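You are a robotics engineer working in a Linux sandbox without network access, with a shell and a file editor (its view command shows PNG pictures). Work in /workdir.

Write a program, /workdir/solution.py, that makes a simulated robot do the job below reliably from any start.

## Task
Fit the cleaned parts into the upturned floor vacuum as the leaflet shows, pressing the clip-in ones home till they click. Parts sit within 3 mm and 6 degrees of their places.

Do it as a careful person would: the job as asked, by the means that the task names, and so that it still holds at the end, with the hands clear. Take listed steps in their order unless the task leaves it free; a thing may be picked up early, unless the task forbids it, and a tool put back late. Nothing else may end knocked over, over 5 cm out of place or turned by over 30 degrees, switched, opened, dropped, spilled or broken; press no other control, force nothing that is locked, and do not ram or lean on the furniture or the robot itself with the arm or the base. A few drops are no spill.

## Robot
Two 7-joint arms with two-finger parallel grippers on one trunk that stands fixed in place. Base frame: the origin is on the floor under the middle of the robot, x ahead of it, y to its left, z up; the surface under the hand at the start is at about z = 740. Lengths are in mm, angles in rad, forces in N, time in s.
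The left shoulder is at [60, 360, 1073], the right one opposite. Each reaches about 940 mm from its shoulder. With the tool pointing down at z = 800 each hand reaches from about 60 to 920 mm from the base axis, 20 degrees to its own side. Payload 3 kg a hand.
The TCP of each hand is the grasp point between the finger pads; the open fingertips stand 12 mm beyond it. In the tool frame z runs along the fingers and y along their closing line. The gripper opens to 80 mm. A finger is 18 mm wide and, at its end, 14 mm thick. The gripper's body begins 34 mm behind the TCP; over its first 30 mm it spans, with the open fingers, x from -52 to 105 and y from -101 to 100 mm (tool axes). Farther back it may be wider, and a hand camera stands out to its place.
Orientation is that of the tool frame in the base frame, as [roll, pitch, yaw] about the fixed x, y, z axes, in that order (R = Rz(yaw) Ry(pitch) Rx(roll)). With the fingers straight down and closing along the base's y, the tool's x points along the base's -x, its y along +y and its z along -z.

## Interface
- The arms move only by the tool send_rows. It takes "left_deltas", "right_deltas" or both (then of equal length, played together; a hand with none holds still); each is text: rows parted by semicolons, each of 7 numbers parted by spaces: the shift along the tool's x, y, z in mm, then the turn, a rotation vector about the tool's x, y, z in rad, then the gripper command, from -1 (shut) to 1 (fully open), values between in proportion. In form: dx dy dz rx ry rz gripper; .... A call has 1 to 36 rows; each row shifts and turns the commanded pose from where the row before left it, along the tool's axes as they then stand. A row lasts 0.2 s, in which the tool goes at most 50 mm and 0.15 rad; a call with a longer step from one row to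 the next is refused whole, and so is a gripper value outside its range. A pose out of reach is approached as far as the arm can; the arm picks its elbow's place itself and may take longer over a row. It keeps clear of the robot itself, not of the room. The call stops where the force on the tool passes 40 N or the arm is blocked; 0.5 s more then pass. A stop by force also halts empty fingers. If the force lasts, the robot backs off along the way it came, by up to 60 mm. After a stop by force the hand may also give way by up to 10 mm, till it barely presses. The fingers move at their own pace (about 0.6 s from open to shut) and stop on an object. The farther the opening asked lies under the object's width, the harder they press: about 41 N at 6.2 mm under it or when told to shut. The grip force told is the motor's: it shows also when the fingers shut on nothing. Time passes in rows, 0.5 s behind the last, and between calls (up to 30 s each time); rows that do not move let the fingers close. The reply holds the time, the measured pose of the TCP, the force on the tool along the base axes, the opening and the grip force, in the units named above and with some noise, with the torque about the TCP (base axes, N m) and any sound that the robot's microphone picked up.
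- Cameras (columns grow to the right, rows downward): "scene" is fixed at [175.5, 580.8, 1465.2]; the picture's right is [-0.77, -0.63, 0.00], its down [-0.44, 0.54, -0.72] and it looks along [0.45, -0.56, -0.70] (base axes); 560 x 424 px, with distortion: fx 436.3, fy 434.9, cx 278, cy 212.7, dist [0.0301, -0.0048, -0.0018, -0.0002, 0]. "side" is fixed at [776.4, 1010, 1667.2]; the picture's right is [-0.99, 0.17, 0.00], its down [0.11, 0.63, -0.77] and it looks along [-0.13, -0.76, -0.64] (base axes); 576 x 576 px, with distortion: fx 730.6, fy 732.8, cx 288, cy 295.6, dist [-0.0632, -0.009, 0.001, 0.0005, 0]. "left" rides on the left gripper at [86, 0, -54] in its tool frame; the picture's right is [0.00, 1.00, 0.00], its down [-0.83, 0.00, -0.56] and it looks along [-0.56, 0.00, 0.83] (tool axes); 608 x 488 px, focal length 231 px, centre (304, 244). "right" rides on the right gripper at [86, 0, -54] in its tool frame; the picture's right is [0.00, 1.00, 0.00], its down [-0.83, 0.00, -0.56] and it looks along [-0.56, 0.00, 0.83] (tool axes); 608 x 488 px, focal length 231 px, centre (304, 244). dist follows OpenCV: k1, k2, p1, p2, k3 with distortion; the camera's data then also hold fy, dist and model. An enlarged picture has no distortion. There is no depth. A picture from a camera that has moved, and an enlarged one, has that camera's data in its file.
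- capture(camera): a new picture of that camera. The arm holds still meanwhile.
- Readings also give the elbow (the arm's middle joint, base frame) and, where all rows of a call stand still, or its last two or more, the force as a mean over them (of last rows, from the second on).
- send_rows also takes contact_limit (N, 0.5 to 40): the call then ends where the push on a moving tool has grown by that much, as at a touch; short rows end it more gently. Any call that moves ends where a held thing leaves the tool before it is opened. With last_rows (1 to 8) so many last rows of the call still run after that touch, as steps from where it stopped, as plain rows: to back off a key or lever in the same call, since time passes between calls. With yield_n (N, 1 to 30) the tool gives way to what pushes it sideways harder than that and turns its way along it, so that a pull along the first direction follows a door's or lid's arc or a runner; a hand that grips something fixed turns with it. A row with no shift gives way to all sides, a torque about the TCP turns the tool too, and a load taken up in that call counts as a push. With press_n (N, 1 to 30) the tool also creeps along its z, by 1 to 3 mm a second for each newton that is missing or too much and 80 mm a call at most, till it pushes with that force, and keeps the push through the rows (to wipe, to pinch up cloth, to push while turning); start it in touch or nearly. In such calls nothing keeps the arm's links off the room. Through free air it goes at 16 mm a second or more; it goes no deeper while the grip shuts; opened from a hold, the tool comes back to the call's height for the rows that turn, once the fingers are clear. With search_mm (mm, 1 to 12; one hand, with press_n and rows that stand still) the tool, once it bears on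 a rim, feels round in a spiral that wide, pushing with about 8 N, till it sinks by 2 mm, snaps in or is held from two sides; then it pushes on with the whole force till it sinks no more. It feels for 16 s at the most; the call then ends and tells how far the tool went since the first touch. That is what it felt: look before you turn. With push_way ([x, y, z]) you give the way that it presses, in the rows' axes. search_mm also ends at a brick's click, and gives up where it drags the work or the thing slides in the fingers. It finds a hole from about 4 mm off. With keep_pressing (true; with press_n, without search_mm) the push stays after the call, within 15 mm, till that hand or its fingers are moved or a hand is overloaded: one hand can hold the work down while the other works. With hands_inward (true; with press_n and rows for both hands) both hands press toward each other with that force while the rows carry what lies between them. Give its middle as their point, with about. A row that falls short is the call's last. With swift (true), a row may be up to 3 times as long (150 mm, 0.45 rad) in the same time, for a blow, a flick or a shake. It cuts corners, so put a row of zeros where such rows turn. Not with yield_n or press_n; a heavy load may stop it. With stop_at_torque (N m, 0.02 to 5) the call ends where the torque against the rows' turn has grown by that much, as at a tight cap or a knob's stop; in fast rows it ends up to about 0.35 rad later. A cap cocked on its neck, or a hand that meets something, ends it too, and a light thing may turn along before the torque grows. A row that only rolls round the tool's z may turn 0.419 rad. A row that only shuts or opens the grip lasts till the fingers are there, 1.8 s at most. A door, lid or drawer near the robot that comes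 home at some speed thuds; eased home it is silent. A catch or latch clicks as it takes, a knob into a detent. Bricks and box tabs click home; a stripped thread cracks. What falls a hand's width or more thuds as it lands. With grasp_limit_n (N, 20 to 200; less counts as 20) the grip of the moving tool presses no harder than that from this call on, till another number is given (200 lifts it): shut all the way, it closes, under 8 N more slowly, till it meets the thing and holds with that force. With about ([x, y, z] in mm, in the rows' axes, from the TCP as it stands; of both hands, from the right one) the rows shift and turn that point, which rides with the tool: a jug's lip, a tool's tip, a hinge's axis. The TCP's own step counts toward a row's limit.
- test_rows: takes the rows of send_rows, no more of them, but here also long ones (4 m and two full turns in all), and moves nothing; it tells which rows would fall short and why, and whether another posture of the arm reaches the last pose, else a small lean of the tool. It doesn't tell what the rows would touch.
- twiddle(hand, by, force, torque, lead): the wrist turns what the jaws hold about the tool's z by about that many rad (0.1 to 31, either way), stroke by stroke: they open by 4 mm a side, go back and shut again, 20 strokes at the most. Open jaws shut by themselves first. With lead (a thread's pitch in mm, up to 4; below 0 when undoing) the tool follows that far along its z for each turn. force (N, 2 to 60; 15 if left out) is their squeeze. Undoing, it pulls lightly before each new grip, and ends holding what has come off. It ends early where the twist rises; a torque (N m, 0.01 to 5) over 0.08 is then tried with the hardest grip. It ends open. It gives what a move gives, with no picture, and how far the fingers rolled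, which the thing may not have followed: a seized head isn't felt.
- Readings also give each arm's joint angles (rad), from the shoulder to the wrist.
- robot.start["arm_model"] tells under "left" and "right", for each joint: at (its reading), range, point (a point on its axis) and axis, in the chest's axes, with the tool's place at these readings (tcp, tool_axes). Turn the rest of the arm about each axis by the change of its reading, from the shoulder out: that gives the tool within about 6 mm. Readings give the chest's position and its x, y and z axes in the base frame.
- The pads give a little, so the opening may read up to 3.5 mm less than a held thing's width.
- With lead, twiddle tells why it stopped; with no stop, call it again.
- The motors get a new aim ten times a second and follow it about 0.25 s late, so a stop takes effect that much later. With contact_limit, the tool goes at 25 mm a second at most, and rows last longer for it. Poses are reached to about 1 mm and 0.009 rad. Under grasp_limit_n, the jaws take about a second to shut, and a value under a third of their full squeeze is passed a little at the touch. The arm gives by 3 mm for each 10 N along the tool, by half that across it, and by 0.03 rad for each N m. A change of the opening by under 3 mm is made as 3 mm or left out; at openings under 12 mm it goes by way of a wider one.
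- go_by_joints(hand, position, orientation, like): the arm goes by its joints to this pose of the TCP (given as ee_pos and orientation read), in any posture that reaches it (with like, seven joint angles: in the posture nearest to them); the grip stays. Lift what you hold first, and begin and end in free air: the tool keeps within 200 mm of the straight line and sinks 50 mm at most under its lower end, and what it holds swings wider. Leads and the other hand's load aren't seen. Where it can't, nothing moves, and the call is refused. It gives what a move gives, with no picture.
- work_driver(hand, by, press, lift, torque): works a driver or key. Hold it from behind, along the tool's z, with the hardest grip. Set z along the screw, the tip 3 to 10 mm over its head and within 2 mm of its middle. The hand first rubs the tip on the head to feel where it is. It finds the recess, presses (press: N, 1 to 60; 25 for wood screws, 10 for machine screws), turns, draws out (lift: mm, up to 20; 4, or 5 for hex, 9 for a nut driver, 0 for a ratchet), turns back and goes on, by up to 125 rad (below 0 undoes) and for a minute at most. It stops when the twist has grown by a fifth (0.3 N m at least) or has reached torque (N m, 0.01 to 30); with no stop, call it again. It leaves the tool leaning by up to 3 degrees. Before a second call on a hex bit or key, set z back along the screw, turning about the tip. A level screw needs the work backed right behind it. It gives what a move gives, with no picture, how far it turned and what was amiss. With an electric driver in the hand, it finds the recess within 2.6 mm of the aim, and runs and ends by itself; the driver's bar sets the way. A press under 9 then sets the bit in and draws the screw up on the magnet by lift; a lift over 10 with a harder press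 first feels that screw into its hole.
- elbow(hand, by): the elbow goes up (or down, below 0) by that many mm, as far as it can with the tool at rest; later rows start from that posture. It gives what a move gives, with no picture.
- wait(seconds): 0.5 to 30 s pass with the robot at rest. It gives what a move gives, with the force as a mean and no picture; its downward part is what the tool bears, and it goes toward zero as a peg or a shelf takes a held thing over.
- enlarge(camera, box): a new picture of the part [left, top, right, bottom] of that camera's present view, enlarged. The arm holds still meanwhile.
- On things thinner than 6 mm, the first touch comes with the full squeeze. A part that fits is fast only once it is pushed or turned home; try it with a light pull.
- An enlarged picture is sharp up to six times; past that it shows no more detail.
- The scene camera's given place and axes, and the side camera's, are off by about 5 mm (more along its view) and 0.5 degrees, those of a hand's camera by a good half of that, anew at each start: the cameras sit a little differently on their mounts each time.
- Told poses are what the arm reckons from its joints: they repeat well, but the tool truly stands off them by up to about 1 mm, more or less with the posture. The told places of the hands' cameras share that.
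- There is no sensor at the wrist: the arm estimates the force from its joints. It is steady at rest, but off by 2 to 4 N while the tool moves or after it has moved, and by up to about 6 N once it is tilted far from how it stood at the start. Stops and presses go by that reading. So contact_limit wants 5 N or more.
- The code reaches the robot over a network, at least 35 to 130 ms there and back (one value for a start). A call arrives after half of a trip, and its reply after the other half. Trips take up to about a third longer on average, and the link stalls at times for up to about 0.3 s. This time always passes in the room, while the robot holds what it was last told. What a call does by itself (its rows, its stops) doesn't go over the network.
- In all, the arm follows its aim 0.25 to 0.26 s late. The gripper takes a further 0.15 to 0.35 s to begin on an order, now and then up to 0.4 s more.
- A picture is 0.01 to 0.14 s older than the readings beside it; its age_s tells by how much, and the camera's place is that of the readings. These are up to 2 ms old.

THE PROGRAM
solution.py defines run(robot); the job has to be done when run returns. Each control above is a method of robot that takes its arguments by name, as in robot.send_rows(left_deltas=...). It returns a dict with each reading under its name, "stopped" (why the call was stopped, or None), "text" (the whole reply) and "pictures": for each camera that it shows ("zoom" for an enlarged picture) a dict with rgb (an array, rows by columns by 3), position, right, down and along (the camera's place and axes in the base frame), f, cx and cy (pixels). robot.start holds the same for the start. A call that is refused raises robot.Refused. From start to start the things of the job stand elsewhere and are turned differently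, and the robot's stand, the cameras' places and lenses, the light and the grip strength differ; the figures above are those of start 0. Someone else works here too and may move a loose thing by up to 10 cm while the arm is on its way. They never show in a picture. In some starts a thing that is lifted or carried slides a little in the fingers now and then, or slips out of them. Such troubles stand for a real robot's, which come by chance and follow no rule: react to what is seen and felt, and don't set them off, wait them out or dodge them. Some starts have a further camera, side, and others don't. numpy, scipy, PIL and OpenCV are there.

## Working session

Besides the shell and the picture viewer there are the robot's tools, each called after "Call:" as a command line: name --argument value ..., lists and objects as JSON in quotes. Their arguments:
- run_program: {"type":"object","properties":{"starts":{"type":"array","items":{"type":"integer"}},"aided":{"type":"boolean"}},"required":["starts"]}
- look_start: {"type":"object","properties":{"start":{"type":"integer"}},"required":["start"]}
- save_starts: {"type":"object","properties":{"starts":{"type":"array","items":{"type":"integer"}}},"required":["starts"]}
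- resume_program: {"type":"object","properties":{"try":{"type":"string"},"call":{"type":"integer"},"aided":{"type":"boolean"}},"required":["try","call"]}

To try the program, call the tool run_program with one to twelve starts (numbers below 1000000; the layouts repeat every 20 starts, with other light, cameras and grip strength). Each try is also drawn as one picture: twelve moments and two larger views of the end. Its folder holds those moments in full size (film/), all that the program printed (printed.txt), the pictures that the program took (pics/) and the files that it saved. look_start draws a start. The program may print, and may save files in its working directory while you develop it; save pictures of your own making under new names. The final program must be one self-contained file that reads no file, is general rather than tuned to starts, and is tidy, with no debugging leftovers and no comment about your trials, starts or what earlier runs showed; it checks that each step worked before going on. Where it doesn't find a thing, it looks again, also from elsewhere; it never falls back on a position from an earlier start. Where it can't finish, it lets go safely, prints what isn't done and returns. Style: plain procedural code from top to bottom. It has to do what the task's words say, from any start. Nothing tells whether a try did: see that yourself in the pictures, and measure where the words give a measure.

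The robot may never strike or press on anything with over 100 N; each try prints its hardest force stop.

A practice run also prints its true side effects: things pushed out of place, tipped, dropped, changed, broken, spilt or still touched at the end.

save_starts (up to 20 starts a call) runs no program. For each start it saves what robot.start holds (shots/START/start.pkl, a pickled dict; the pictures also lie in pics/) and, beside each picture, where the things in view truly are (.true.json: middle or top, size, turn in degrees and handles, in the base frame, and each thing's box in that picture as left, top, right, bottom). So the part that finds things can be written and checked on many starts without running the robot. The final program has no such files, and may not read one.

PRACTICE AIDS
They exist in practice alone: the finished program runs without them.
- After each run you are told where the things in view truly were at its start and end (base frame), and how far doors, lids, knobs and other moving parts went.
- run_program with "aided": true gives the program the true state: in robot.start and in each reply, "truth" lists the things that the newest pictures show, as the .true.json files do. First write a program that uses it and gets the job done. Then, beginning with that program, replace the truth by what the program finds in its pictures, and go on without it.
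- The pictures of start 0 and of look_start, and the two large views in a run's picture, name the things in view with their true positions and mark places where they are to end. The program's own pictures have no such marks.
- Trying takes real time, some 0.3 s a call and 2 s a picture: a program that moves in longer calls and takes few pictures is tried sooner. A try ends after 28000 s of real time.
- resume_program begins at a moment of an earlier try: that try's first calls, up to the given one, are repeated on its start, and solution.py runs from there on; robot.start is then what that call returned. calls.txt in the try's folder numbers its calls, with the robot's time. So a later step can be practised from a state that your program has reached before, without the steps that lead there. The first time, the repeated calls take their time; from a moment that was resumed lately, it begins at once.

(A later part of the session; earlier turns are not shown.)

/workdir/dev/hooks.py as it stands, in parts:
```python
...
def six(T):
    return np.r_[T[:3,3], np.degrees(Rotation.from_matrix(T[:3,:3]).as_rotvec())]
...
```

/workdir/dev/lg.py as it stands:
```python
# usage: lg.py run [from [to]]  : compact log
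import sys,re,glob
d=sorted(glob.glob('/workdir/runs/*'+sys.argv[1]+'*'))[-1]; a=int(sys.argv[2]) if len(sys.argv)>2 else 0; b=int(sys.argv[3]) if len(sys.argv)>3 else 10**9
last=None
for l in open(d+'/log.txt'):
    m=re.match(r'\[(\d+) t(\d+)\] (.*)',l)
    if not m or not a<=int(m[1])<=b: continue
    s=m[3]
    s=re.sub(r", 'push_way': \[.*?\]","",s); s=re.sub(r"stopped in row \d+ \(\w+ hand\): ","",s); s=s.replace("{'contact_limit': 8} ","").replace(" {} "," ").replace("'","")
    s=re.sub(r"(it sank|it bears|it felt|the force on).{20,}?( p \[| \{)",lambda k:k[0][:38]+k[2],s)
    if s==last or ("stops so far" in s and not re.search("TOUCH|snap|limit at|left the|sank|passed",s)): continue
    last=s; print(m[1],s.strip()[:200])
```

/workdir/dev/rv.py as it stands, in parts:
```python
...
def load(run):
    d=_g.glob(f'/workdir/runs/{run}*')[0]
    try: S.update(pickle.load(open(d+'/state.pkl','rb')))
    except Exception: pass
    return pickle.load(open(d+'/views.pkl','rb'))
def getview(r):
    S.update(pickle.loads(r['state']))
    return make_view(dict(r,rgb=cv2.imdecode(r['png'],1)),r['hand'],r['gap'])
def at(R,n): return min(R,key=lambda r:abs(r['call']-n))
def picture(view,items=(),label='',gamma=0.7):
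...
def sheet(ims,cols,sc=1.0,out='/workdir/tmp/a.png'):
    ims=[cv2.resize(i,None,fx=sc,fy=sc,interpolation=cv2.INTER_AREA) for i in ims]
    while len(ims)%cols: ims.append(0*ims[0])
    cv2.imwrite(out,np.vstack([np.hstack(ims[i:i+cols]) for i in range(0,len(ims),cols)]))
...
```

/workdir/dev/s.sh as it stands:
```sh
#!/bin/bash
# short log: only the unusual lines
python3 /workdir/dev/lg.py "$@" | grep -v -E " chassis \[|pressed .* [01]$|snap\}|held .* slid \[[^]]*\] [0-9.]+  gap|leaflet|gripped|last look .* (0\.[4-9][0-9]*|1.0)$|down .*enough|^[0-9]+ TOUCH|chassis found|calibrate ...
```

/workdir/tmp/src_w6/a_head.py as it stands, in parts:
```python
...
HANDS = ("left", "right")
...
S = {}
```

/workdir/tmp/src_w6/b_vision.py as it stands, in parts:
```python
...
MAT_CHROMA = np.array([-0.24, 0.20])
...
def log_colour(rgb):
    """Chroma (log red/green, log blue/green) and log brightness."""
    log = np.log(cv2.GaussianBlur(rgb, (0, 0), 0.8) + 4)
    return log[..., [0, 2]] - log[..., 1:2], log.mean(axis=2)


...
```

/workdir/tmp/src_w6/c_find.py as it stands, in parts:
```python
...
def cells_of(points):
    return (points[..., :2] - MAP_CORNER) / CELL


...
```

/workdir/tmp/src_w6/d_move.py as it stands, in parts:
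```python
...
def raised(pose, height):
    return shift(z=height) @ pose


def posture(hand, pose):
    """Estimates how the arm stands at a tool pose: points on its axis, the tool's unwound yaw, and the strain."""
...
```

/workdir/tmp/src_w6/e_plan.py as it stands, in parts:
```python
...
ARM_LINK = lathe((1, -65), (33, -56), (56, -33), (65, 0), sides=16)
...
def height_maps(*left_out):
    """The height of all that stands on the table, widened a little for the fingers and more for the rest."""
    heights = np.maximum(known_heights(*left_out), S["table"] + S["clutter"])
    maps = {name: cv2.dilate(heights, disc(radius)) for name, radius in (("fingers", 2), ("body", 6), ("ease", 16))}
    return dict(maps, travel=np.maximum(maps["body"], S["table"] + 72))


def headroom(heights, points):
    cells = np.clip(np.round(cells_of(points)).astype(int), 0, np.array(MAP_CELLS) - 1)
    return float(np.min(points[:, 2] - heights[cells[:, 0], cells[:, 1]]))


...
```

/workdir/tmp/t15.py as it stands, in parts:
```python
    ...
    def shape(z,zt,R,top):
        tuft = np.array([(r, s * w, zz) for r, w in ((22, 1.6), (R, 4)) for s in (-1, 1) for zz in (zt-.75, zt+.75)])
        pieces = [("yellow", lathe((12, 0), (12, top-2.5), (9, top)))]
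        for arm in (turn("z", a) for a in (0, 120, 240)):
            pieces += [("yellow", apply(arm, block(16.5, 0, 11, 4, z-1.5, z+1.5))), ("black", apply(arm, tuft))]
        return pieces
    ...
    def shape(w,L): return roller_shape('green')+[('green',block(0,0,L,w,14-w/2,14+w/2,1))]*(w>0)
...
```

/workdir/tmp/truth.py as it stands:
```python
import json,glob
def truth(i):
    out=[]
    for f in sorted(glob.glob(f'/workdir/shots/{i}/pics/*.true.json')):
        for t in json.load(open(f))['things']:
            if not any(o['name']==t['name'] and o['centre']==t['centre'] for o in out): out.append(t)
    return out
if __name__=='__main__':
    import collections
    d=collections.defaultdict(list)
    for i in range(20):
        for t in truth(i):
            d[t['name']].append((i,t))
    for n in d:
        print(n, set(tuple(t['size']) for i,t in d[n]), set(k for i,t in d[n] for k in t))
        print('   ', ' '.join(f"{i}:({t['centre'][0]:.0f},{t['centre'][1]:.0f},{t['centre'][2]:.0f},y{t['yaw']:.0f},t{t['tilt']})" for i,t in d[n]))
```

View /workdir/tmp/a.png

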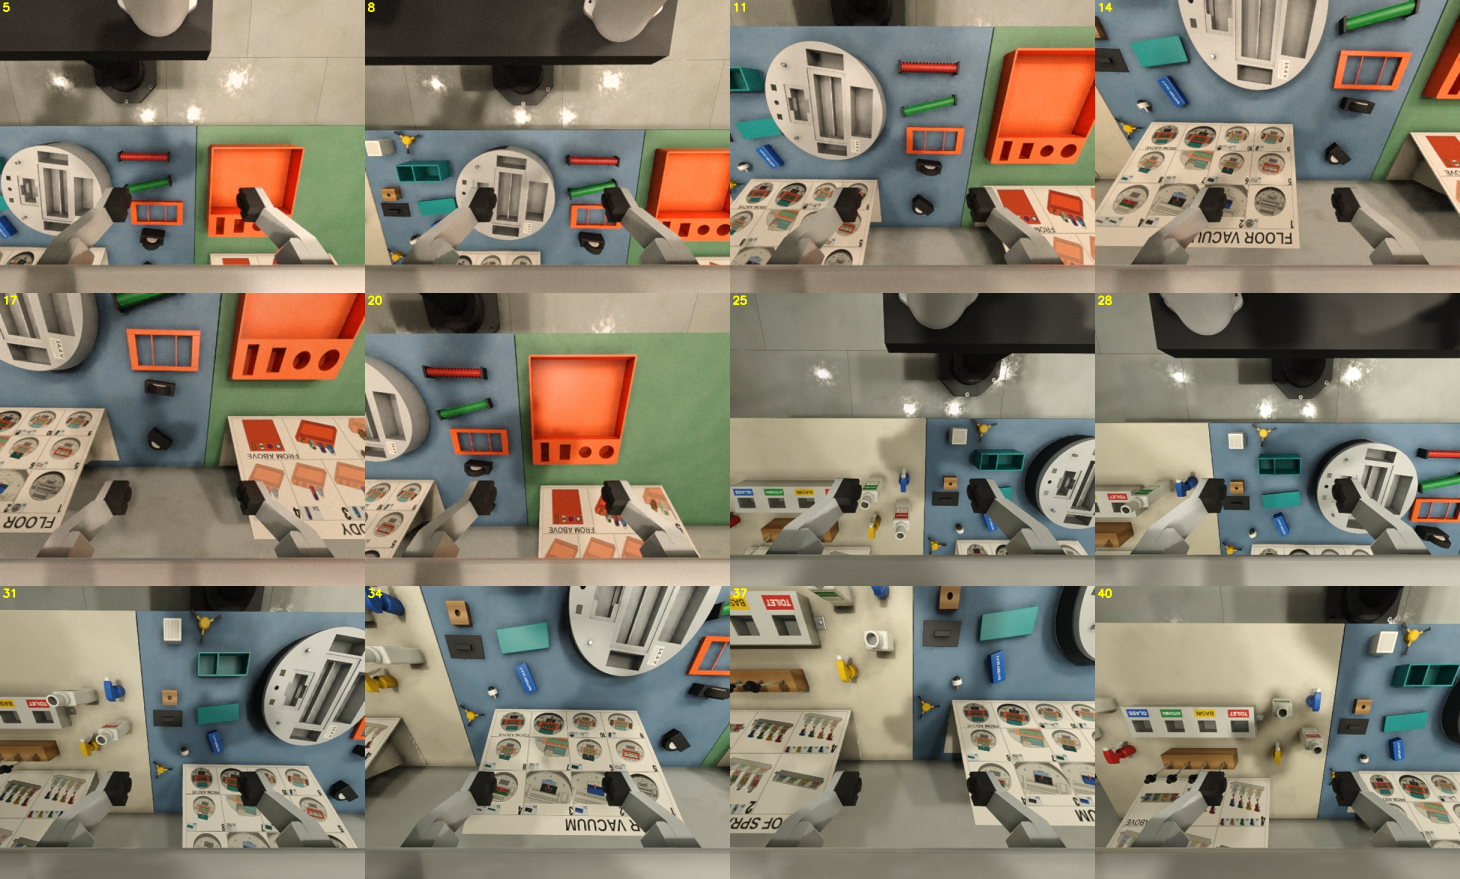

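```bash
cd /workdir && ls shots | wc -l && ls shots | tr '\n' ' ' && OMP_NUM_THREADS=1 python3 - <<'E'
exec(open('/workdir/dev/rv.py').read())
import glob
def stat(rgb):
    ch,li=log_colour(rgb.astype(np.float32))
    # mode of bluish
    m=(ch[...,1]-ch[...,0]>0.2)&(np.linalg.norm(ch-MAT_CHROMA,axis=2)<0.35)
    c=np.median(ch[m],axis=0)
    for _ in range(5):
        k=np.linalg.norm(ch-c,axis=2)<0.1; c=np.median(ch[k],axis=0)
    body=np.median(ch[455:485,150:450].reshape(-1,2),axis=0)
    return np.round(c-MAT_CHROMA,2), round(k.mean(),2), round(float(np.percentile(li[k],60)),2), np.round(body,2)
seen=set()
for d in sorted(glob.glob('/workdir/runs/*/views.pkl')):
    st=d.split('/')[-2].split('_')[1]
    if st in seen: continue
    try: R=pickle.load(open(d,'rb'))
    except Exception: continue
    rs=[next((r for r in R[1:] if r['hand']==h and r['f']<240),None) for h in HANDS]
    if None in rs or R[0]['call']>10: continue
    seen.add(st)
    print(st,*[' '.join(map(str,stat(cv2.imdecode(r['png'],1))))+' |' for r in rs])
E
```

```text
20
0 1 10 11 12 13 14 15 16 17 18 19 2 3 4 5 6 7 8 9 start0 [ 0.01 -0.03] 0.08 4.53 [ 0.05 -0.07] | [ 0.03 -0.04] 0.15 4.52 [-0.01 -0.04] |
start20 [-0.03 -0.  ] 0.13 4.56 [-0.01 -0.02] | [-0.04 -0.  ] 0.11 4.45 [-0.   -0.03] |
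start22 [ 0.04 -0.06] 0.18 4.55 [ 0.05 -0.08] | [ 0.02 -0.06] 0.11 4.36 [ 0.04 -0.08] |
start26 [-0.01 -0.02] 0.21 4.85 [-0.01 -0.02] | [-0.02 -0.01] 0.11 4.69 [ 0.01 -0.01] |
start30 [-0.06  0.03] 0.2 4.52 [-0.03  0.01] | [-0.11  0.06] 0.14 4.51 [-0.07  0.03] |
start31 [-0.02 -0.01] 0.21 4.52 [-0.01 -0.03] | [-0.03 -0.01] 0.15 4.37 [-0.   -0.03] |
start33 [-0.02 -0.02] 0.2 4.52 [ 0.01 -0.04] | [-0.06  0.01] 0.11 4.51 [-0.04 -0.  ] |
start36 [ 0.01 -0.05] 0.17 4.42 [ 0.04 -0.08] | [-0.07 -0.  ] 0.1 4.37 [-0.03 -0.02] |
start37 [-0.04 -0.02] 0.16 4.64 [-0.03 -0.01] | [-0.01 -0.04] 0.1 4.71 [-0.   -0.03] |
start38 [ 0.13 -0.14] 0.7 4.92 [-0.09  0.06] | [-0.13  0.04] 0.1 4.49 [-0.06 -0.05] |
start39 [ 0.   -0.01] 0.21 4.56 [ 0.01 -0.04] | [-0.03 -0.01] 0.1 4.6 [-0.01 -0.02] |
start41 [ 0.   -0.03] 0.21 4.57 [ 0.01 -0.04] | [-0.02 -0.04] 0.12 4.46 [ 0.   -0.05] |
start42 [-0.07 -0.  ] 0.19 4.37 [-0.04 -0.03] | [-0.04 -0.  ] 0.11 4.4 [-0.   -0.03] |
start50 [ 0.06 -0.05] 0.21 4.46 [ 0.08 -0.08] | [ 0.04 -0.06] 0.15 4.47 [ 0.06 -0.11] |
start58 [-0. -0.] 0.15 4.6 [ 0.02 -0.02] | [-0.01 -0.02] 0.09 4.53 [ 0.02 -0.05] |
start66 [-0.02 -0.03] 0.2 4.71 [-0.   -0.04] | [-0.04  0.01] 0.1 4.49 [-0.01 -0.  ] |
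start70 [ 0.03 -0.08] 0.22 4.8 [ 0.01 -0.08] | [ 0.04 -0.09] 0.15 4.64 [ 0.03 -0.07] |
start73 [ 0.02 -0.08] 0.19 4.63 [ 0.03 -0.09] | [ 0.02 -0.09] 0.11 4.65 [ 0.03 -0.1 ] |
start78 [-0.   -0.06] 0.16 4.82 [-0.03 -0.05] | [ 0.07 -0.09] 0.09 4.93 [ 0.04 -0.06] |
start103 [-0.01 -0.03] 0.2 4.6 [ 0.01 -0.05] | [-0.02 -0.02] 0.13 4.42 [ 0.   -0.03] |
start104 [-0.02  0.  ] 0.22 4.76 [-0.03  0.02] | [-0.02 -0.01] 0.16 4.69 [-0.02  0.  ] |
start105 [-0.03 -0.02] 0.18 4.64 [-0.01 -0.02] | [-0.   -0.06] 0.12 4.41 [ 0.02 -0.07] |
start118 [-0.01 -0.04] 0.17 4.63 [ 0.01 -0.05] | [-0.05 -0.01] 0.08 4.58 [-0.03 -0.02] |
start107 [-0.02 -0.03] 0.18 4.56 [ 0.   -0.06] | [-0.05  0.01] 0.12 4.48 [-0.01 -0.02] |
start108 [ 0.03 -0.06] 0.18 4.74 [ 0.03 -0.06] | [ 0.03 -0.05] 0.14 4.8 [ 0.04 -0.08] |
start109 [ 0.07 -0.04] 0.21 4.38 [ 0.09 -0.07] | [0.   0.01] 0.13 4.4 [ 0.03 -0.03] |
start120 [-0.   -0.05] 0.14 4.72 [ 0.01 -0.04] | [-0.05 -0.04] 0.11 4.6 [-0.02 -0.03] |
start122 [-0.02  0.01] 0.18 4.51 [ 0.   -0.01] | [-0.05 -0.01] 0.12 4.6 [-0.03 -0.02] |
start138 [ 0.02 -0.07] 0.15 4.57 [ 0.03 -0.07] | [-0.   -0.06] 0.09 4.74 [ 0.01 -0.06] |
start111 [0.03 0.  ] 0.21 4.73 [ 0.03 -0.01] | [-0.04  0.03] 0.14 4.45 [-0.03  0.01] |
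start112 [-0.02  0.01] 0.23 4.59 [-0.01  0.01] | [ 0.05 -0.03] 0.13 4.58 [ 0.06 -0.03] |
start114 [ 0.   -0.03] 0.23 4.7 [ 0.02 -0.05] | [-0.03 -0.01] 0.15 4.42 [-0.   -0.03] |
start115 [-0.03 -0.05] 0.2 4.64 [-0.02 -0.03] | [-0.05 -0.06] 0.16 4.75 [-0.04 -0.04] |
start116 [ 0.11 -0.16] 0.16 4.85 [ 0.1  -0.15] | [ 0.04 -0.12] 0.1 4.78 [ 0.04 -0.14] |
start117 [-0.03 -0.01] 0.13 4.62 [ 0.   -0.03] | [-0.01 -0.02] 0.1 4.6 [ 0.03 -0.04] |
start119 [ 0.01 -0.06] 0.19 4.67 [ 0.01 -0.06] | [-0.03 -0.04] 0.1 4.51 [-0.02 -0.04] |
start158 [-0.07  0.02] 0.16 4.56 [-0.04  0.  ] | [-0.01  0.  ] 0.08 4.52 [ 0.02 -0.01] |
```

```bash
cd /workdir && python3 dev/lg.py 022_start111 520 540 | cut -c1-260; echo ...; python3 dev/lg.py 022_start111 828 900 | cut -c1-200; grep -a "test_rows" runs/022_start111/log.txt | sed -n 1,4p
```

```text
520 held wheel still [0,0,0] 0.81 slid [-0.1,0,0,0.3] 0.81  gap 76.0
521 TOUCH p [323.7,-169.8,765.5] F [-1.6,-2.7,1.2] gap 76.0
521 laid wheel [0.7,0.8,0.1]
526 test_rows: left hand would fall short: row 8 (row 8: the arm would meet the other arm; short by 269.0 mm and 0.0 rad; another posture of the arm reaches the last pose)
527 test_rows: left hand would fall short: row 8 (row 8: the arm would meet the other arm; short by 268.0 mm and 0.0 rad; another posture of the arm reaches the last pose)
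528 test_rows: left hand would fall short: row 8 (row 8: the arm would meet the other arm; short by 269.0 mm and 0.0 rad; another posture of the arm reaches the last pose)
529 test_rows: left hand would fall short: row 8 (row 8: the arm would meet the other arm; short by 267.0 mm and 0.0 rad; another posture of the arm reaches the last pose)
529 out of reach left [-8,0,24,0,-37,0.0]
530 test_rows: left hand would fall short: row 8 (row 8: the arm would meet the other arm; short by 269.0 mm and 0.0 rad; another posture of the arm reaches the last pose)
531 test_rows: left hand would fall short: row 8 (row 8: the arm would meet the other arm; short by 268.0 mm and 0.0 rad; another posture of the arm reaches the last pose)
532 test_rows: left hand would fall short: row 8 (row 8: the arm would meet the other arm; short by 269.0 mm and 0.0 rad; another posture of the arm reaches the last pose)
533 test_rows: left hand would fall short: row 8 (row 8: the arm would meet the other arm; short by 267.0 mm and 0.0 rad; another posture of the arm reaches the last pose)
533 out of reach left [-8,0,24,0,-37,0.0]
534 test_rows: left hand would fall short: row 8 (row 8: the arm would meet the other arm; short by 269.0 mm and 0.0 rad; another posture of the arm reaches the last pose)
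535 test_rows: left hand would fall short: row 8 (row 8: the arm would meet the other arm; short by 268.0 mm and 0.0 rad; another posture of the arm reaches the last pose)
536 test_rows: left hand would fall short: row 8 (row 8: the arm would meet the other arm; short by 269.0 mm and 0.0 rad; another posture of the arm reaches the last pose)
537 test_rows: left hand would fall short: row 8 (row 8: the arm would meet the other arm; short by 267.0 mm and 0.0 rad; another posture of the arm reaches the last pose)
537 out of reach left [-8,0,24,0,-37,0.0]
538 test_rows: left hand would fall short: row 8 (row 8: the arm would meet the other arm; short by 269.0 mm and 0.0 rad; another posture of the arm reaches the last pose)
539 test_rows: left hand would fall short: row 8 (row 8: the arm would meet the other arm; short by 268.0 mm and 0.0 rad; another posture of the arm reaches the last pose)
540 test_rows: left hand would fall short: row 8 (row 8: the arm would meet the other arm; short by 269.0 mm and 0.0 rad; another posture of the arm reaches the last pose)
...
830 ===== caster right [-6.9,0,19.6,-142.8,0,109.6] [470.7,-166.9,751.9] False 12.57
834 last look caster [0.1,2.7,0.0] 5.91 0.29
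841 gripped caster 22.8 [0,0.4,-0.2,0.1,0.1,-0.1] pushed [1,0.3] 0.47
845 held caster still [0,0,0] 0.96 slid [-0.2,0,0.1,0.1] 0.96  gap 22.8
846 laid caster [0,0.4,0.0]
852 ===== caster left [-5.5,0,26,0,-53,0.0] [589.5,57.2,784.7] True 1.55
856 last look caster [2,-1,0.0] 0.29 0.27
863 gripped caster 22.4 [0.6,0.5,-1,-0.2,0.3,0.5] pushed [0,0.0] 0.24
867 held caster still [0,0,0] 0.53 slid [0.1,0,-0.7,0.1] 0.35  gap 22.4
868 chassis [0.1,0.5,0.4,0,0.1,0.2] 0.86
871 TOUCH p [593.8,63.5,818.5] F [2.1,-4,1.4] gap 22.4
871 down caster short 3.56 [0.2,-0.4,7.4] enough 6.56
872 {press_n: 9, search_mm: 4} it sank and bears again, or is held fr {the left tool went since the first touch: [-0.7, 0.1, 0.3]} p [593.3,63.7,819.0] F [2.9,-2.3,1.2] gap 22.4
872 felt caster [-0.3,-0.2,7.9]
879 TOUCH p [590.9,57.1,842.7] F [0.4,-0.5,-0.6] gap 0.0
880 pressed caster [2.2,-1.6,11.0] [-1.1, -0.3, 10.6] 0
882 TOUCH p [589.3,58.3,842.8] F [0.8,-1.8,-1.7] gap 0.0
883 {press_n: 15, search_mm: 3} the force on the tool passed its limit p [589.5,58,842.8] F [0.5,-1.7,-1.2] gap 0.0
883 pressed caster [-0.5,0.2,11.1] [0.5, -1.7, -1.2] 0
886 {press_n: 15, search_mm: 3}  {the left tool went since the first touch: [1.0, 2.7, 0.2]} p [590.5,60.1,842.9] F [-0.1,-2,8.7] gap 0.0
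886 pressed caster [0.5,2.3,11.2] [-0.1, -2.0, 8.7] 0
887 NOT HOME caster
899 again caster 4 [(0.05, False), (0.05, False), (0.04, True)] at [696, 141, 752] tilt 90
[325 t464]    test_rows: right hand would fall short: row 3, 4, 5 (row 3: joint 2, 4 at its end (1 is at the shoulder); short by 11.0 mm and 0.157 rad; no clear posture reaches the last pose from here; it does with the tool turned by [-0.035, 0.262, 0.0] 
[326 t464]    test_rows: right hand would fall short: row 2, 3, 4, 5 (row 2: joint 2, 4 at its end (1 is at the shoulder); short by 56.0 mm and 0.279 rad; no clear posture reaches the last pose from here; it does with the tool turned by [-0.035, 0.262, 0.
[327 t464]    test_rows: right hand would fall short: row 4, 5 (row 4: joint 4 at its end (1 is at the shoulder); short by 49.0 mm and 0.192 rad; no clear posture reaches the last pose from here; it does with the tool turned by [-0.035, 0.262, 0.0] rad ab
[328 t464]    test_rows: right hand would fall short: row 2, 3, 4, 5 (row 2: joint 2, 4 at its end (1 is at the shoulder); short by 135.0 mm and 0.367 rad; no clear posture reaches the last pose from here; it does with the tool turned by [-0.035, 0.262, 0
```

```bash
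cd /workdir && OMP_NUM_THREADS=1 python3 - <<'E'
exec(open('/workdir/dev/rv.py').read())
R=load('022_start111')
print([r['call'] for r in R if 828<r['call']<900])
sheet([picture(getview(r),label=r['call']) for r in R if 828<r['call']<900][:12],4,0.65)
E
```

```text
[834, 841, 845, 856, 863, 867, 868, 890, 893, 896, 899]
```

View /workdir/tmp/a.png

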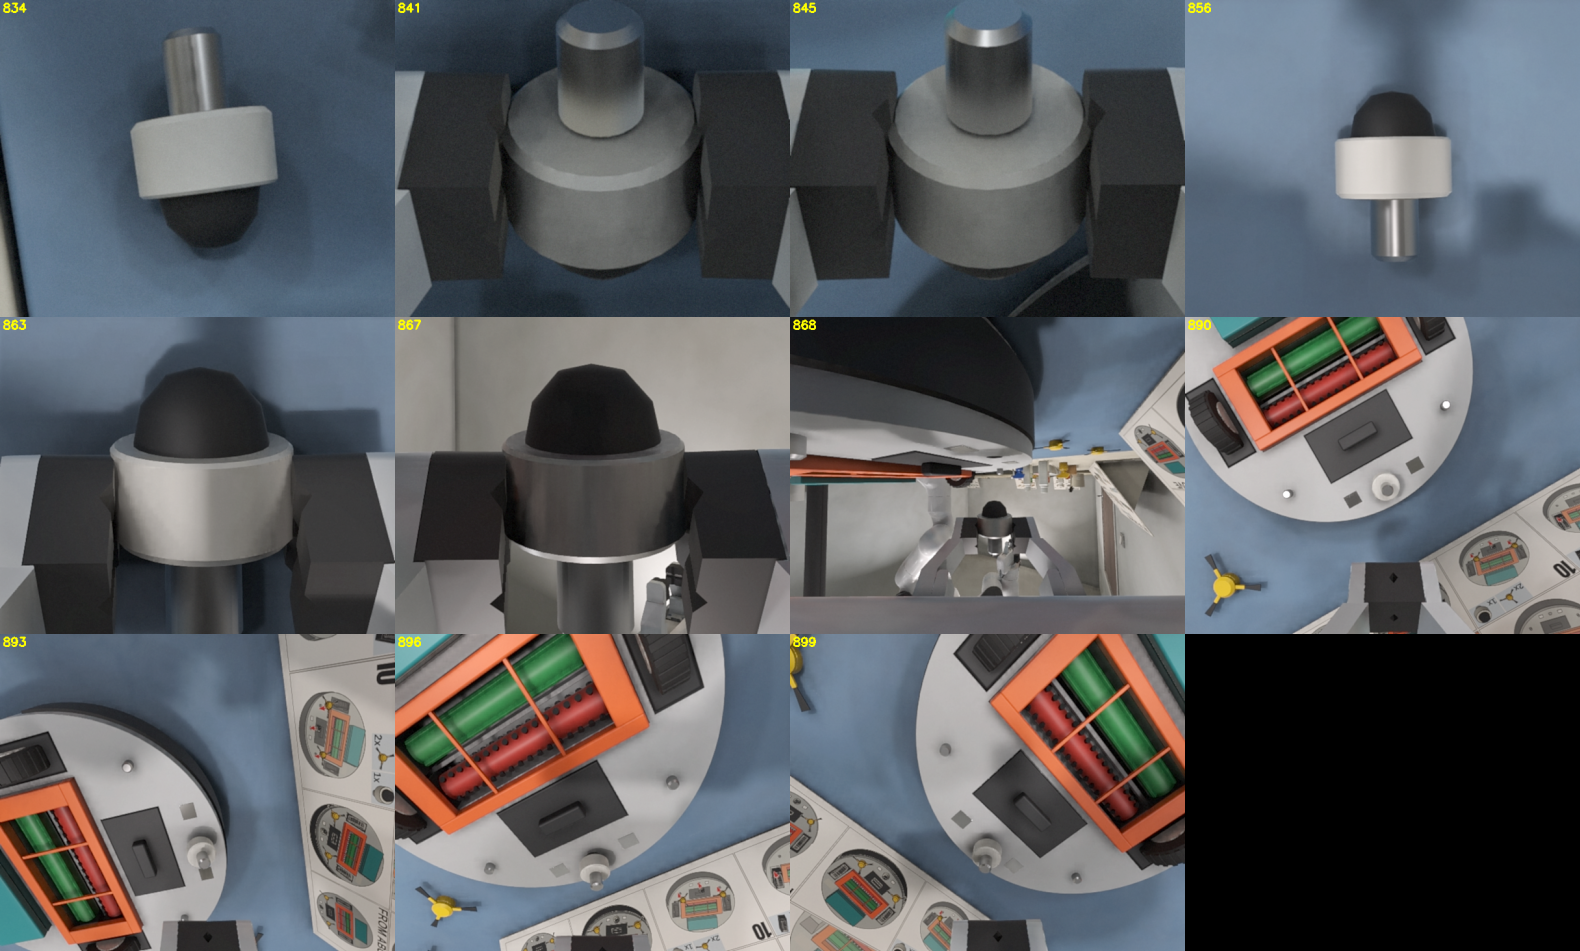

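```bash
cd /workdir && for s in 112 114; do echo "#### $s"; W=170 bash dev/s.sh 022_start$s | grep -v -E "test_rows|outward|laid|^[0-9]+ survey" | awk '!/out of reach/ || ++n<3' | sed -E 's/ \[[-0-9.,]+\] \[([-0-9.,]+)\] (True|False)/ \1 \2/'; done
```

```text
#### 112
68 ===== battery left 425.5,41.3,774.2 True 5.62
130 ===== battery right 474.6,80.3,774.5 True 3.9
163 ===== cover right 474.3,80.6,795.4 True 5.01
199 ===== rubber roller right 563.1,76.4,771.3 True 6.17
240 ===== bristle roller right 529.9,77.9,771.2 True 4.94
282 ===== guard left 524.1,373.5,740.7 False -6.5 DRAG
291 dragged [30,-52,0.0] [32.4,-51.1,8.0] None
294 ===== guard left 546.1,77.5,795.3 True 1.22
330 ===== cup left 623.6,73.6,762.7 True 4.0
363 ===== filter left 318,-160,740.6 False 20.9
383 ===== filter left 621.8,38.2,765.5 True 3.72
413 ===== lid left 623.5,73.7,802.1 True 1.29
428 held lid still [0,-0.1,0.0] 0.1 slid [0.6,0.1,5.4,-1.6] 0.92 SLID gap 48.6
436 {press_n: 9, search_mm: 4} it sank and bears again, or is held fr {the left tool went since the first touch: [-3.6, -3.5, -0.3]} p [620.5,72.8,830.8] F [0.8,-0.2,-0.5
436 felt lid [-2.6,-3.6,4.3]
440 held lid still [0.2,-0.1,0.1] 0.56 slid [0.2,-0.1,-0.2,1.9] 0.89 SLID gap 48.6
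446 {press_n: 9, search_mm: 4} it sank and bears again, or is held fr {the left tool went since the first touch: [-2.3, 0.4, 0.6]} p [620.8,70.1,828.8] F [0.8,1.6,0.2] ga
446 felt lid [-1.3,1.3,2.5]
460 ===== wheel left 318,262,740.6 False 12.71
485 ===== wheel right 550.6,181.4,764.7 True 1.72
525 ===== wheel left 721.2,400.2,755.6 False 23.5
545 ===== wheel left 618,352,740.6 False 12.98
559 the held thing left the tool p [700.4,376.2,859.1] F [0.1,-0.1,-1.4] gap 3.2
561 LOST wheel [697.7,371.6,853.8]
577 again wheel 4 [(0.77, False), (0.56, True), (0.55, True)] at [700, 377, 756] tilt 90
579 ===== wheel left 618,352,740.6 False 13.1
599 ===== wheel left 541.4,-26.6,764.4 True 1.49
635 ===== caster left 425.7,82.3,786.0 True 7.61
658 {press_n: 9, search_mm: 4}  {the left tool went since the first touch: [-2.9, 0.3, 0.0]} p [414,79.9,812.0] F [-2.9,0.8,8.5] gap 22.4
658 felt caster [-2.6,0.4,1.2]
674 ===== brush right 464.5,162.9,798.9 True 0.7
694 {press_n: 9, search_mm: 4} it sank and bears again, or is held fr {the right tool went since the first touch: [-0.5, -0.8, 0.3]} p [455.9,165.9,813.7] F [-0.8,1.2,-0.
694 felt brush [-1.4,0.6,0.6]
708 ===== brush right 454.1,-0.5,798.6 True 3.05
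722 the held thing left the tool {heard: thud} p [595.6,-148.4,856.3] F [0.1,0.5,0.8] gap 0.0
724 LOST brush [594.9,-142.2,847.8]
736 again brush 4 [(0.78, False), (0.63, True), (0.63, True)] at [602, -182, 749] tilt 0
738 ===== brush right 454.1,-0.5,798.6 True 0.65
771 real seconds 1238.95
#### 114
68 ===== battery left 447.4,17,774.0 True 3.38
100 ===== cover right 447,17.1,795.8 True 2.52
135 ===== rubber roller left 535.5,20.5,771.5 True 4.65
176 ===== bristle roller right 503.1,19.1,771.8 True 4.43
216 ===== guard right 518.7,20.1,795.8 True 1.05
260 out of reach left [13.6,0,42,0,0,90.0]
264 out of reach left [13.6,0,42,0,0,-90.0]
276 ===== cup right 595.8,23.2,763.3 True 5.54
308 ===== filter right 380.9,-394.6,740.6 False 1.45 DRAG
315 the force on the tool passed its limit p [478.5,-418.4,789.6] F [1.5,-0.5,1.5] gap 0.0
317 dragged [-94,34.2,0.0] [-93,32.7,4.6] None
320 ===== filter right 597.5,-12.7,765.6 True 5.98
350 ===== lid right 595.6,23.5,802.5 True 2.36
370 {press_n: 9, search_mm: 4}  {the right tool went since the first touch: [0.4, 0.3, 0.0]} p [594,20.4,826.2] F [-0.8,2.3,8.1] gap 49.0
370 felt lid [0.3,0.8,4.0]
394 ===== wheel left 316,234,740.6 False 13.32
419 ===== wheel right 512.9,124.1,764.9 True 1.71
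459 ===== wheel left 673.2,360.2,755.6 False 23.44
479 ===== wheel left 314,-192,740.6 False 12.7
499 ===== wheel left 519.1,-84.2,765.0 True 1.21
534 ===== caster right 395.7,16.5,785.6 True 11.31
568 ===== brush right 428.5,99.2,798.8 True 0.01
591 {press_n: 9, search_mm: 4} it sank and bears again, or is held fr {the right tool went since the first touch: [-0.1, -1.3, 0.2]} p [434.3,101,814.8] F [0.7,0.2,0.3] g
591 felt brush [0.2,-1.3,0.7]
605 ===== brush right 432.9,-64.2,798.7 True 1.01
640 real seconds 1037.13
```

```bash
cd /workdir && for s in 115 117 158 119; do echo "#### $s"; W=150 bash dev/s.sh 022_start$s | grep -v -E "test_rows|outward|laid|^[0-9]+ survey|=====.*True [0-9]\.|press_n: 9" | awk '!/out of reach/ || ++n<3' | sed -E 's/ \[[-0-9.,]+\] \[([-0-9.,]+)\] (True|False)/ \1 \2/'; done; echo; python3 dev/lg.py 022_start114 308 320; python3 dev/lg.py 022_start112 282 292;  python3 dev/lg.py 022_start112 413 458
```

```text
#### 115
147 pick failed 0.0
163 again rubber roller 4 [(0.86, False), (0.69, True), (0.69, True)] at [444, 185, 755] tilt 0
371 felt lid [0.6,0.2,3.6]
375 held lid still [0,-0.1,0.0] 0.16 slid [-1.2,0.1,5.8,-1.3] 0.82 SLID gap 48.6
395 ===== wheel right 496,242,740.8 False 12.58
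410 held wheel still [0,0,-0.1] 0.74 slid [-0.1,0,-0.1,0.3] 1.0 SLID gap 76.0
451 ===== wheel right 472.8,207.8,755.8 False 23.0
473 ===== wheel left 680,268,740.8 False 13.1
477 last look wheel [-0.1,-0.6,0.0] 0.52 0.29
487 the held thing left the tool p [494.4,230,859.1] F [-2,-1.2,-2.3] gap 0.0
489 LOST wheel [497.1,234.3,852.9]
501 again wheel 4 [(0.84, False), (0.7, True), (0.14, True)] at [499, 243, 756] tilt 90
503 ===== wheel left 680,268,740.8 False 12.72
519 {the left forearm leant on something, up to 18 N: } p [674.4,265.5,764.2] F [-2,-1.3,-1.8] gap 76.0
520 {the left forearm leant on something, up to 28 N: } p [674.2,265.3,764.7] F [-2.1,-0.8,-0.9] gap 80.0
521 {the left forearm leant on something, up to 21 N: } p [674.2,265.9,833.5] F [-2.6,-0.1,-0.3] gap 80.0
527 last look wheel [1,1.1,0.0] 0.09 0.39
559 ===== caster left 302.9,-298.7,752.8 False 12.06
664 held brush still [0,0,0.0] 0.42 slid [0.2,0,0.4,2.7] 0.59 SLID gap 22.7
669 felt brush [-1.3,0.9,0.8]
683 real seconds 1081.08
#### 117
74 ===== battery right 622.4,20.9,772.4 True 18.2
161 the force on the tool passed its limit p [709.1,66.9,812.2] F [2.2,1.5,-0.7] gap 24.4
311 held filter still [0.1,0,0.1] 0.28 slid [-0.5,0,3.4,-1.0] 1.0 SLID gap 38.0
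350 felt lid [0.7,0.4,4.9]
395 ===== wheel left 464,180,739.1 False 12.74
455 ===== wheel left 722,321.7,754.1 False 25.58
479 ===== wheel left 724,350,739.1 False 12.61
490 pick failed 76.0
508 again wheel 4 [(0.89, False), (0.74, True), (0.74, True)] at [722, 352, 754] tilt 90
510 ===== wheel left 724,350,739.1 False 13.56
545 held wheel still [0,0.1,0] 0.16 slid [0.8,0.2,12.6,-1.0] 0.46 SLID gap 17.1
552 felt wheel [-2.5,1.5,5.4]
556 held wheel still [0,0,0.0] 0.58 slid [0,0,3.8,-0.6] 0.81 SLID gap 17.1
681 real seconds 1107.74
#### 158
151 {contact_limit: 12} the held thing left the tool p [504,436.4,781.3] F [-1.1,0.8,0.4] gap 0.0
151 pick failed 0.0
165 again rubber roller 4 [(0.87, False), (0.74, True), (0.73, True)] at [495, 392, 755] tilt 0
177 pick failed 0.0
191 again rubber roller 4 [(0.85, False), (0.61, True), (0.61, True)] at [544, 351, 755] tilt 0
207 the held thing left the tool p [559.1,246,849.6] F [-1,-0.7,-0.4] gap 0.0
209 LOST rubber roller [566.2,287.6,840.8]
221 again rubber roller 4 [(0.82, False), (0.62, True), (0.6, True)] at [537, 352, 755] tilt 0
433 felt lid [-2.7,1.3,2.9]
448 ===== wheel left 716,468,740.7 False 12.59
502 ===== wheel left 620.8,397.8,755.7 False 26.23
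526 ===== wheel left 704,464,740.7 False 12.7
652 ===== brush right 852.7,-201.1,740.7 False -7.82 DRAG
661 dragged [-15,-26,0.0] [-14.7,-25.7,-11.7] None
668 last look brush [0.6,3.3,0.0] 3.14 -0.0
694 {right hand out of reach, approached as far as the arm can: row 1 (row 1: the arm is stretched; short by 11.0 mm and 0.0 rad)} p [846.1,-259.8,991
719 again brush 3 [(0.74, False), (0.61, True), (0.61, True)] at [868, -177, 749] tilt 0
723 ===== brush right 853.1,-202.9,740.6 False -8.01 DRAG
732 dragged [-15,-26,0.0] [-14.3,-26.5,-10.6] None
739 last look brush [0,1.4,0] 2.17 -0.0
766 {right hand out of reach, approached as far as the arm can: row 1 (row 1: the arm is stretched; short by 20.0 mm and 0.0 rad)} p [848.7,-260.7,981
791 again brush 3 [(0.74, False), (0.62, True), (0.62, True)] at [870, -175, 749] tilt 0
795 ===== brush right 507.5,222.7,798.2 True 10.89
828 real seconds 1181.69
#### 119
333 felt lid [0,1,3.8]
355 ===== wheel left 444,-72,740.3 False 13.65
382 last look wheel [-0.4,0.2,0.0] 0.44 0.39
412 ===== wheel left 649.8,456.8,755.3 False 23.55
432 ===== wheel left 654,360,740.3 False 12.77
473 felt wheel [-9.2,5,4.6]
545 felt brush [4.2,-2.8,1.1]
581 felt brush [-3.7,-2.1,1.3]
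595 real seconds 1070.85

308 ===== filter right [7.2,-8.1,44.5,6.3,14.1,-47.8] [380.9,-394.6,740.6] False 1.45 DRAG
312 last look filter [0,0.8,0.0] 0.23 0.74
315 the force on the tool passed its limit p [478.5,-418.4,789.6] F [1.5,-0.5,1.5] gap 0.0
317 dragged [-94,34.2,0.0] [-93,32.7,4.6] None
320 ===== filter right [-1.8,0,38.9,-23.5,0,178.5] [597.5,-12.7,765.6] True 5.98
282 ===== guard left [26.9,-12.9,17.6,24.7,22.8,-92.4] [524.1,373.5,740.7] False -6.5 DRAG
286 last look guard [0.2,0.4,0.1] 0.06 0.57
289 TOUCH p [522.9,413.7,765.1] F [-1.2,0.9,0.9] gap 0.0
291 dragged [30,-52,0.0] [32.4,-51.1,8.0] None
413 ===== lid left [-1.8,0,19.7,-23.5,0,178.5] [623.5,73.7,802.1] True 1.29
417 last look lid [0.2,0,0] 0.01 0.97
424 gripped lid 49.0 [0.3,0.1,-0.2,0,0.4,-0.1] pushed [0.6,0.4] 1.0
428 held lid still [0,-0.1,0.0] 0.1 slid [0.6,0.1,5.4,-1.6] 0.92 SLID gap 48.6
429 chassis [0.2,-0.4,0,0,0.1,0.2] 0.96
435 TOUCH p [624,76.8,831.4] F [-1.4,-0.3,-0.4] gap 48.6
435 down lid short 0.0 [0.9,0.4,4.9] enough 3.0
436 {press_n: 9, search_mm: 4} it sank and bears again, or is held fr {the left tool went since the first touch: [-3.6, -3.5, -0.3]} p [620.5,72.8,830.8] F [0.8,-0.2,-0.5] gap 48.6
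436 felt lid [-2.6,-3.6,4.3]
440 held lid still [0.2,-0.1,0.1] 0.56 slid [0.2,-0.1,-0.2,1.9] 0.89 SLID gap 48.6
441 chassis [-0.4,-0.1,0.1,0,0,0] 0.94
445 TOUCH p [622.5,68.9,830.8] F [-1.1,0.9,0.2] gap 48.6
445 down lid short 0.0 [0.4,0.1,4.5] enough 3.0
446 {press_n: 9, search_mm: 4} it sank and bears again, or is held fr {the left tool went since the first touch: [-2.3, 0.4, 0.6]} p [620.8,70.1,828.8] F [0.8,1.6,0.2] gap 48.6
446 felt lid [-1.3,1.3,2.5]
454 pressed lid [0.8,0.2,2.1] [-1.7, 1.3, 9.1] 0
457 {press_n: 30}  {heard: snap} p [623.3,72.9,827.0] F [-5.1,5.4,29.7] gap 0.0
457 pressed lid [0.8,0.2,0.6] [-5.1, 5.4, 29.7] 1
```

```bash
cd /workdir && grep -a -l "leant" runs/*/log.txt; python3 dev/lg.py 022_start115 503 524 | cut -c1-220; grep -a leaflet runs/022_start115/log.txt; python3 dev/lg.py 022_start158 630 665 | cut -c1-250 | head -20; python3 dev/lg.py 022_start117 155 165
```

```text
runs/022_start115/log.txt
503 ===== wheel left [-8,0,24,-80.3,0,161.1] [680,268,740.8] False 12.72
507 last look wheel [-0.1,0.9,0.0] 0.07 0.41
514 gripped wheel 76.0 [-0.2,0,0.4,0.3,0,0.1] pushed [0.1,0.0] 0.56
518 held wheel still [0,0,0] 1.0 slid [0,0,0,0.2] 1.0  gap 76.0
519 {the left forearm leant on something, up to 18 N: } p [674.4,265.5,764.2] F [-2,-1.3,-1.8] gap 76.0
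519 laid wheel [0.3,0.4,0.7]
520 {the left forearm leant on something, up to 28 N: } p [674.2,265.3,764.7] F [-2.1,-0.8,-0.9] gap 80.0
521 {the left forearm leant on something, up to 21 N: } p [674.2,265.9,833.5] F [-2.6,-0.1,-0.3] gap 80.0
523 ===== wheel left [0,0,50,0,0,-90.0] [483.7,-156.2,765.0] True 1.23
[71 t122] leaflet 702.0 -288.0 124.0 0.0
631 held brush still [0,0,0] 0.79 slid [-0.1,0,0,0.1] 0.79  gap 22.7
632 chassis [1.1,-0.3,-0.6,0,-0.1,-0.1] 0.92
638 TOUCH p [503.2,61.3,814.6] F [0.3,0.8,0.4] gap 22.7
638 down brush short 0.0 [0.1,0.3,1.7] enough 3.0
646 pressed brush [0.3,0.3,1.6] [-2.4, -2.0, 10.2] 0
649 {press_n: 30}  {heard: snap} p [508.3,57.6,826.0] F [-7.1,-4.4,29.1] gap 0.0
649 pressed brush [-0.1,0,0.6] [-7.1, -4.4, 29.1] 1
652 ===== brush right [-10.6,-2.3,25.5,1.6,-14.9,11.9] [852.7,-201.1,740.7] False -7.82 DRAG
656 last look brush [-0.7,-0.1,0] 0.01 0.91
661 dragged [-15,-26,0.0] [-14.7,-25.7,-11.7] None
664 ===== brush right [4.7,0,17.4,0,-15,0.0] [507.5,222.7,798.2] True 1.82
157 held rubber roller still [0,0,0.0] 0.76 slid [-0.2,0,0.2,0.3] 0.76  gap 24.4
158 chassis [-0.4,-0.4,-0.1,0.1,0.1,-0.1] 0.99
161 the force on the tool passed its limit p [709.1,66.9,812.2] F [2.2,1.5,-0.7] gap 24.4
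161 down rubber roller short 19.01 [0.2,-0.3,18.5] enough 22
162 outward [-1.2,-0.3,0.1] [-2.8, 1.9, 0.3] dip 5.45
```

```bash
cd /workdir && cat dev/simv.py; cat dev/sim.py; sed -n 515,523p runs/022_start115/calls.txt | cut -c1-250; ls runs/022_start115/film
```

```text
# picture of the state where planning stops: simv.py layout[:seed]...
exec(open('/workdir/dev/sim.py').read().split("if __name__")[0])
ims=[]
for a in sys.argv[1:]:
    lay,_,seed=a.partition(':'); scene(int(lay))
    if seed: shuffle(np.random.default_rng(int(seed)))
    o=simulate(); H=height_maps()['fingers']-S['table']
    im=cv2.applyColorMap(np.clip(H*1.5,0,255).astype(np.uint8),cv2.COLORMAP_JET); im[H<1]=np.where(S['mat'][H<1,None]>0,60,20)
    for t in S['things']:
        if 'seat' not in t:
            c,_=cv2.findContours(footprint(pieces_at(t['kind'],t['pose'])),cv2.RETR_LIST,cv2.CHAIN_APPROX_NONE); cv2.drawContours(im,c,-1,(255,255,255) if t['kind'] in o[-1] else (255,0,255),1)
            if t['kind'] in o[-1]:
                m=height_maps(t); free={k:np.full(MAP_CELLS,740.,np.float32) for k in m}
                print(a,t['kind'],t['pose'][:3,3].round(),'ease',ease_of_taking(t,m),'free',ease_of_taking(t,free),'fingers only',ease_of_taking(t,dict(free,fingers=m['fingers'])),'body only',ease_of_taking(t,dict(free,body=m['body'])))
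    im=np.ascontiguousarray(im[::-1,::-1][60:480,80:680]); cv2.putText(im,a,(4,20),0,.7,(255,255,255),2); ims.append(im)
sheet(ims,2,1.2)
# offline planning over recorded surveys:  sim.py layout... [rand N]
exec(open('/workdir/dev/rv.py').read())
import os,time,re
note=lambda *a:None
def scene(lay):
    f=f'/workdir/tmp/scene{lay}.pkl'
    if not os.path.exists(f):
        runs=[d for d in sorted(_g.glob('/workdir/runs/*_start*')) if int(d.split('start')[1])%20==lay and os.path.exists(d+'/views.pkl') and d.split('/')[-1][:3] in('011','012') or d.split('/')[-1][:3]>='016' and int(d.split('start')[1])%20==lay and os.path.exists(d+'/views.pkl')]
        if not runs: return False
        R=load(runs[0].split('/')[-1])[:12]; views=[getview(r) for r in R]
        S['offset']=dict.fromkeys(HANDS,np.eye(4)); S['mount']=dict.fromkeys(HANDS,np.eye(4)); S.update(table=740.,things=[]); S['mat']=find_mat(views)
        T=tposes(truth(lay)); ch=[p for k,p in T if k=='chassis'][0]; S['chassis']=ch
        for h in HANDS:
            q,_,_=fit_outline([v for v in views if v['hand']==h],chassis_outline,lambda q,v:(ch,v['told']@nudge(q)),[3,3,3,.4,.4,.4],(7,5,3,2)); S['mount'][h]=nudge(q)
        S['things']=[{'kind':k,'pose':p} for k,p in T if k!='chassis']; S['clutter']=map_clutter(views)
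        pickle.dump({k:S[k] for k in ('table','mat','chassis','things','clutter','shoulder')},open(f,'wb'))
    S.update(pickle.load(open(f,'rb'))); S.update(active='left',failed=[],opening=dict.fromkeys(HANDS,40.)); return True
def workable(plans):
    return min(plans,key=lambda p:p['cost']) if plans else None
def shuffle(rng):
    loose=S['things']; S['things']=[]
    for t in sorted(loose,key=lambda t:-footprint(pieces_at(t['kind'],t['pose'])).sum()):
        maps=height_maps()
        for _ in range(200):
            p=shift(*rng.uniform(-70,70,2))@t['pose']; c=middle_of(t['kind'],p)*[1,1,0]; p=shift(*c)@turn('z',rng.uniform(0,360))@shift(*-c)@p
            pts=apply(p,outline_points(t['kind']))
            if headroom(maps['body'],pts)>-2 and headroom(-cv2.dilate(S['mat'],disc(4)).astype(float),pts*[1,1,0])>0.5: t['pose']=p; break
        S['things'].append(t)
def simulate():
    out=[]
    for step in STEPS:
        for n in range(10):
            plan=next_move(step[0])
            if plan is None: return out+['NO PLAN '+step[0]]
            t=plan['thing']; S['active']=plan['hand']
            if plan['seated']:
                t['seat']=inverse(S['chassis'])@plan['goal']
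                if plan['cost']>13: out.append(f"{t['kind'][:4]}={plan['cost']:.0f}")
                break
            t.update(pose=plan['goal'],shifted=t.get('shifted',0)+1); out.append(f"{t['kind'][:4]}{'' if t['kind']==step[0] else '@'+step[0][:4]}{'~' if 'drag' in plan else '>'}{plan['cost']:.0f}")
        else: return out+['LOOP']
    return out
if os.environ.get('NORESCUE'): rescue=lambda l:None
if __name__=='__main__':
  for a in sys.argv[1:]:
    lay,_,seed=a.partition(':'); t0=time.time()
    if not scene(int(lay)): continue
    if seed: shuffle(np.random.default_rng(int(seed)))
    print(a,' '.join(simulate()),f'({time.time()-t0:.0f}s)',flush=True)
515 756.7 s send_rows
516 756.9 s test_rows
517 762.2 s send_rows
518 762.2 s enlarge
519 766.6 s send_rows
520 768.0 s send_rows
521 769.1 s send_rows
522 769.4 s test_rows
523 769.5 s test_rows
00_0s.png
01_34s.png
02_59s.png
03_132s.png
04_186s.png
05_236s.png
06_324s.png
07_400s.png
08_558s.png
09_777s.png
10_868s.png
11_988s.png
```

```bash
cd /workdir && OMP_NUM_THREADS=1 python3 - <<'E'
exec(open('/workdir/dev/rv.py').read())
R=load('022_start115')
r=at(R,518); v=getview(r); T=raised(r['tool'],-86)
print(T.round(2)); j,yaw,strain=posture('left',T); print(j.round(),yaw,strain, S['shoulder'])
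maps=height_maps()
for p in j: print(p.round(), headroom(maps['body'],ARM_LINK+p))
print(six(S['chassis']))
H=maps['fingers']-S['table']
im=cv2.applyColorMap(np.clip(H,0,255).astype(np.uint8),cv2.COLORMAP_JET); im[H<1]=np.where(S['mat'][H<1,None]>0,60,20)
for p in list(j)+[T[:3,3],S['shoulder']['left']]:
    c=cells_of(p); cv2.circle(im,(int(c[1]),int(c[0])),32,(255,255,255),1)
im=np.ascontiguousarray(im[::-1,::-1])
f=cv2.imread('/workdir/runs/022_start115/film/09_777s.png'); print(f.shape)
f=cv2.resize(f,None,fx=530/f.shape[0],fy=530/f.shape[0])
cv2.imwrite('/workdir/tmp/a.png',np.hstack([im,f]))
E
```

```text
[[ 5.2000e-01  5.0000e-01  6.9000e-01  6.7354e+02]
 [ 3.0000e-01 -8.7000e-01  4.0000e-01  2.6453e+02]
 [ 8.0000e-01  0.0000e+00 -6.1000e-01  7.6358e+02]
 [ 0.0000e+00  0.0000e+00  0.0000e+00  1.0000e+00]]
[[ 531.  182.  889.]
 [ 552.  240.  951.]
 [ 514.  249. 1033.]
 [ 477.  259. 1114.]] -149.8900316638484 0.0 {'left': array([  60. ,  359.8, 1073.1]), 'right': array([  60. , -360.2, 1073.1])}
[531. 182. 889.] 62.02484315275467
[552. 240. 951.] 124.51287660768844
[ 514.  249. 1033.] 203.18398083032048
[ 477.  259. 1114.] 277.8550850529525
[ 4.76639442e+02 -5.21284195e+01  7.99082111e+02 -1.82432358e-03
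  1.04592047e-01 -9.05021621e+01]
(400, 640, 3)
```

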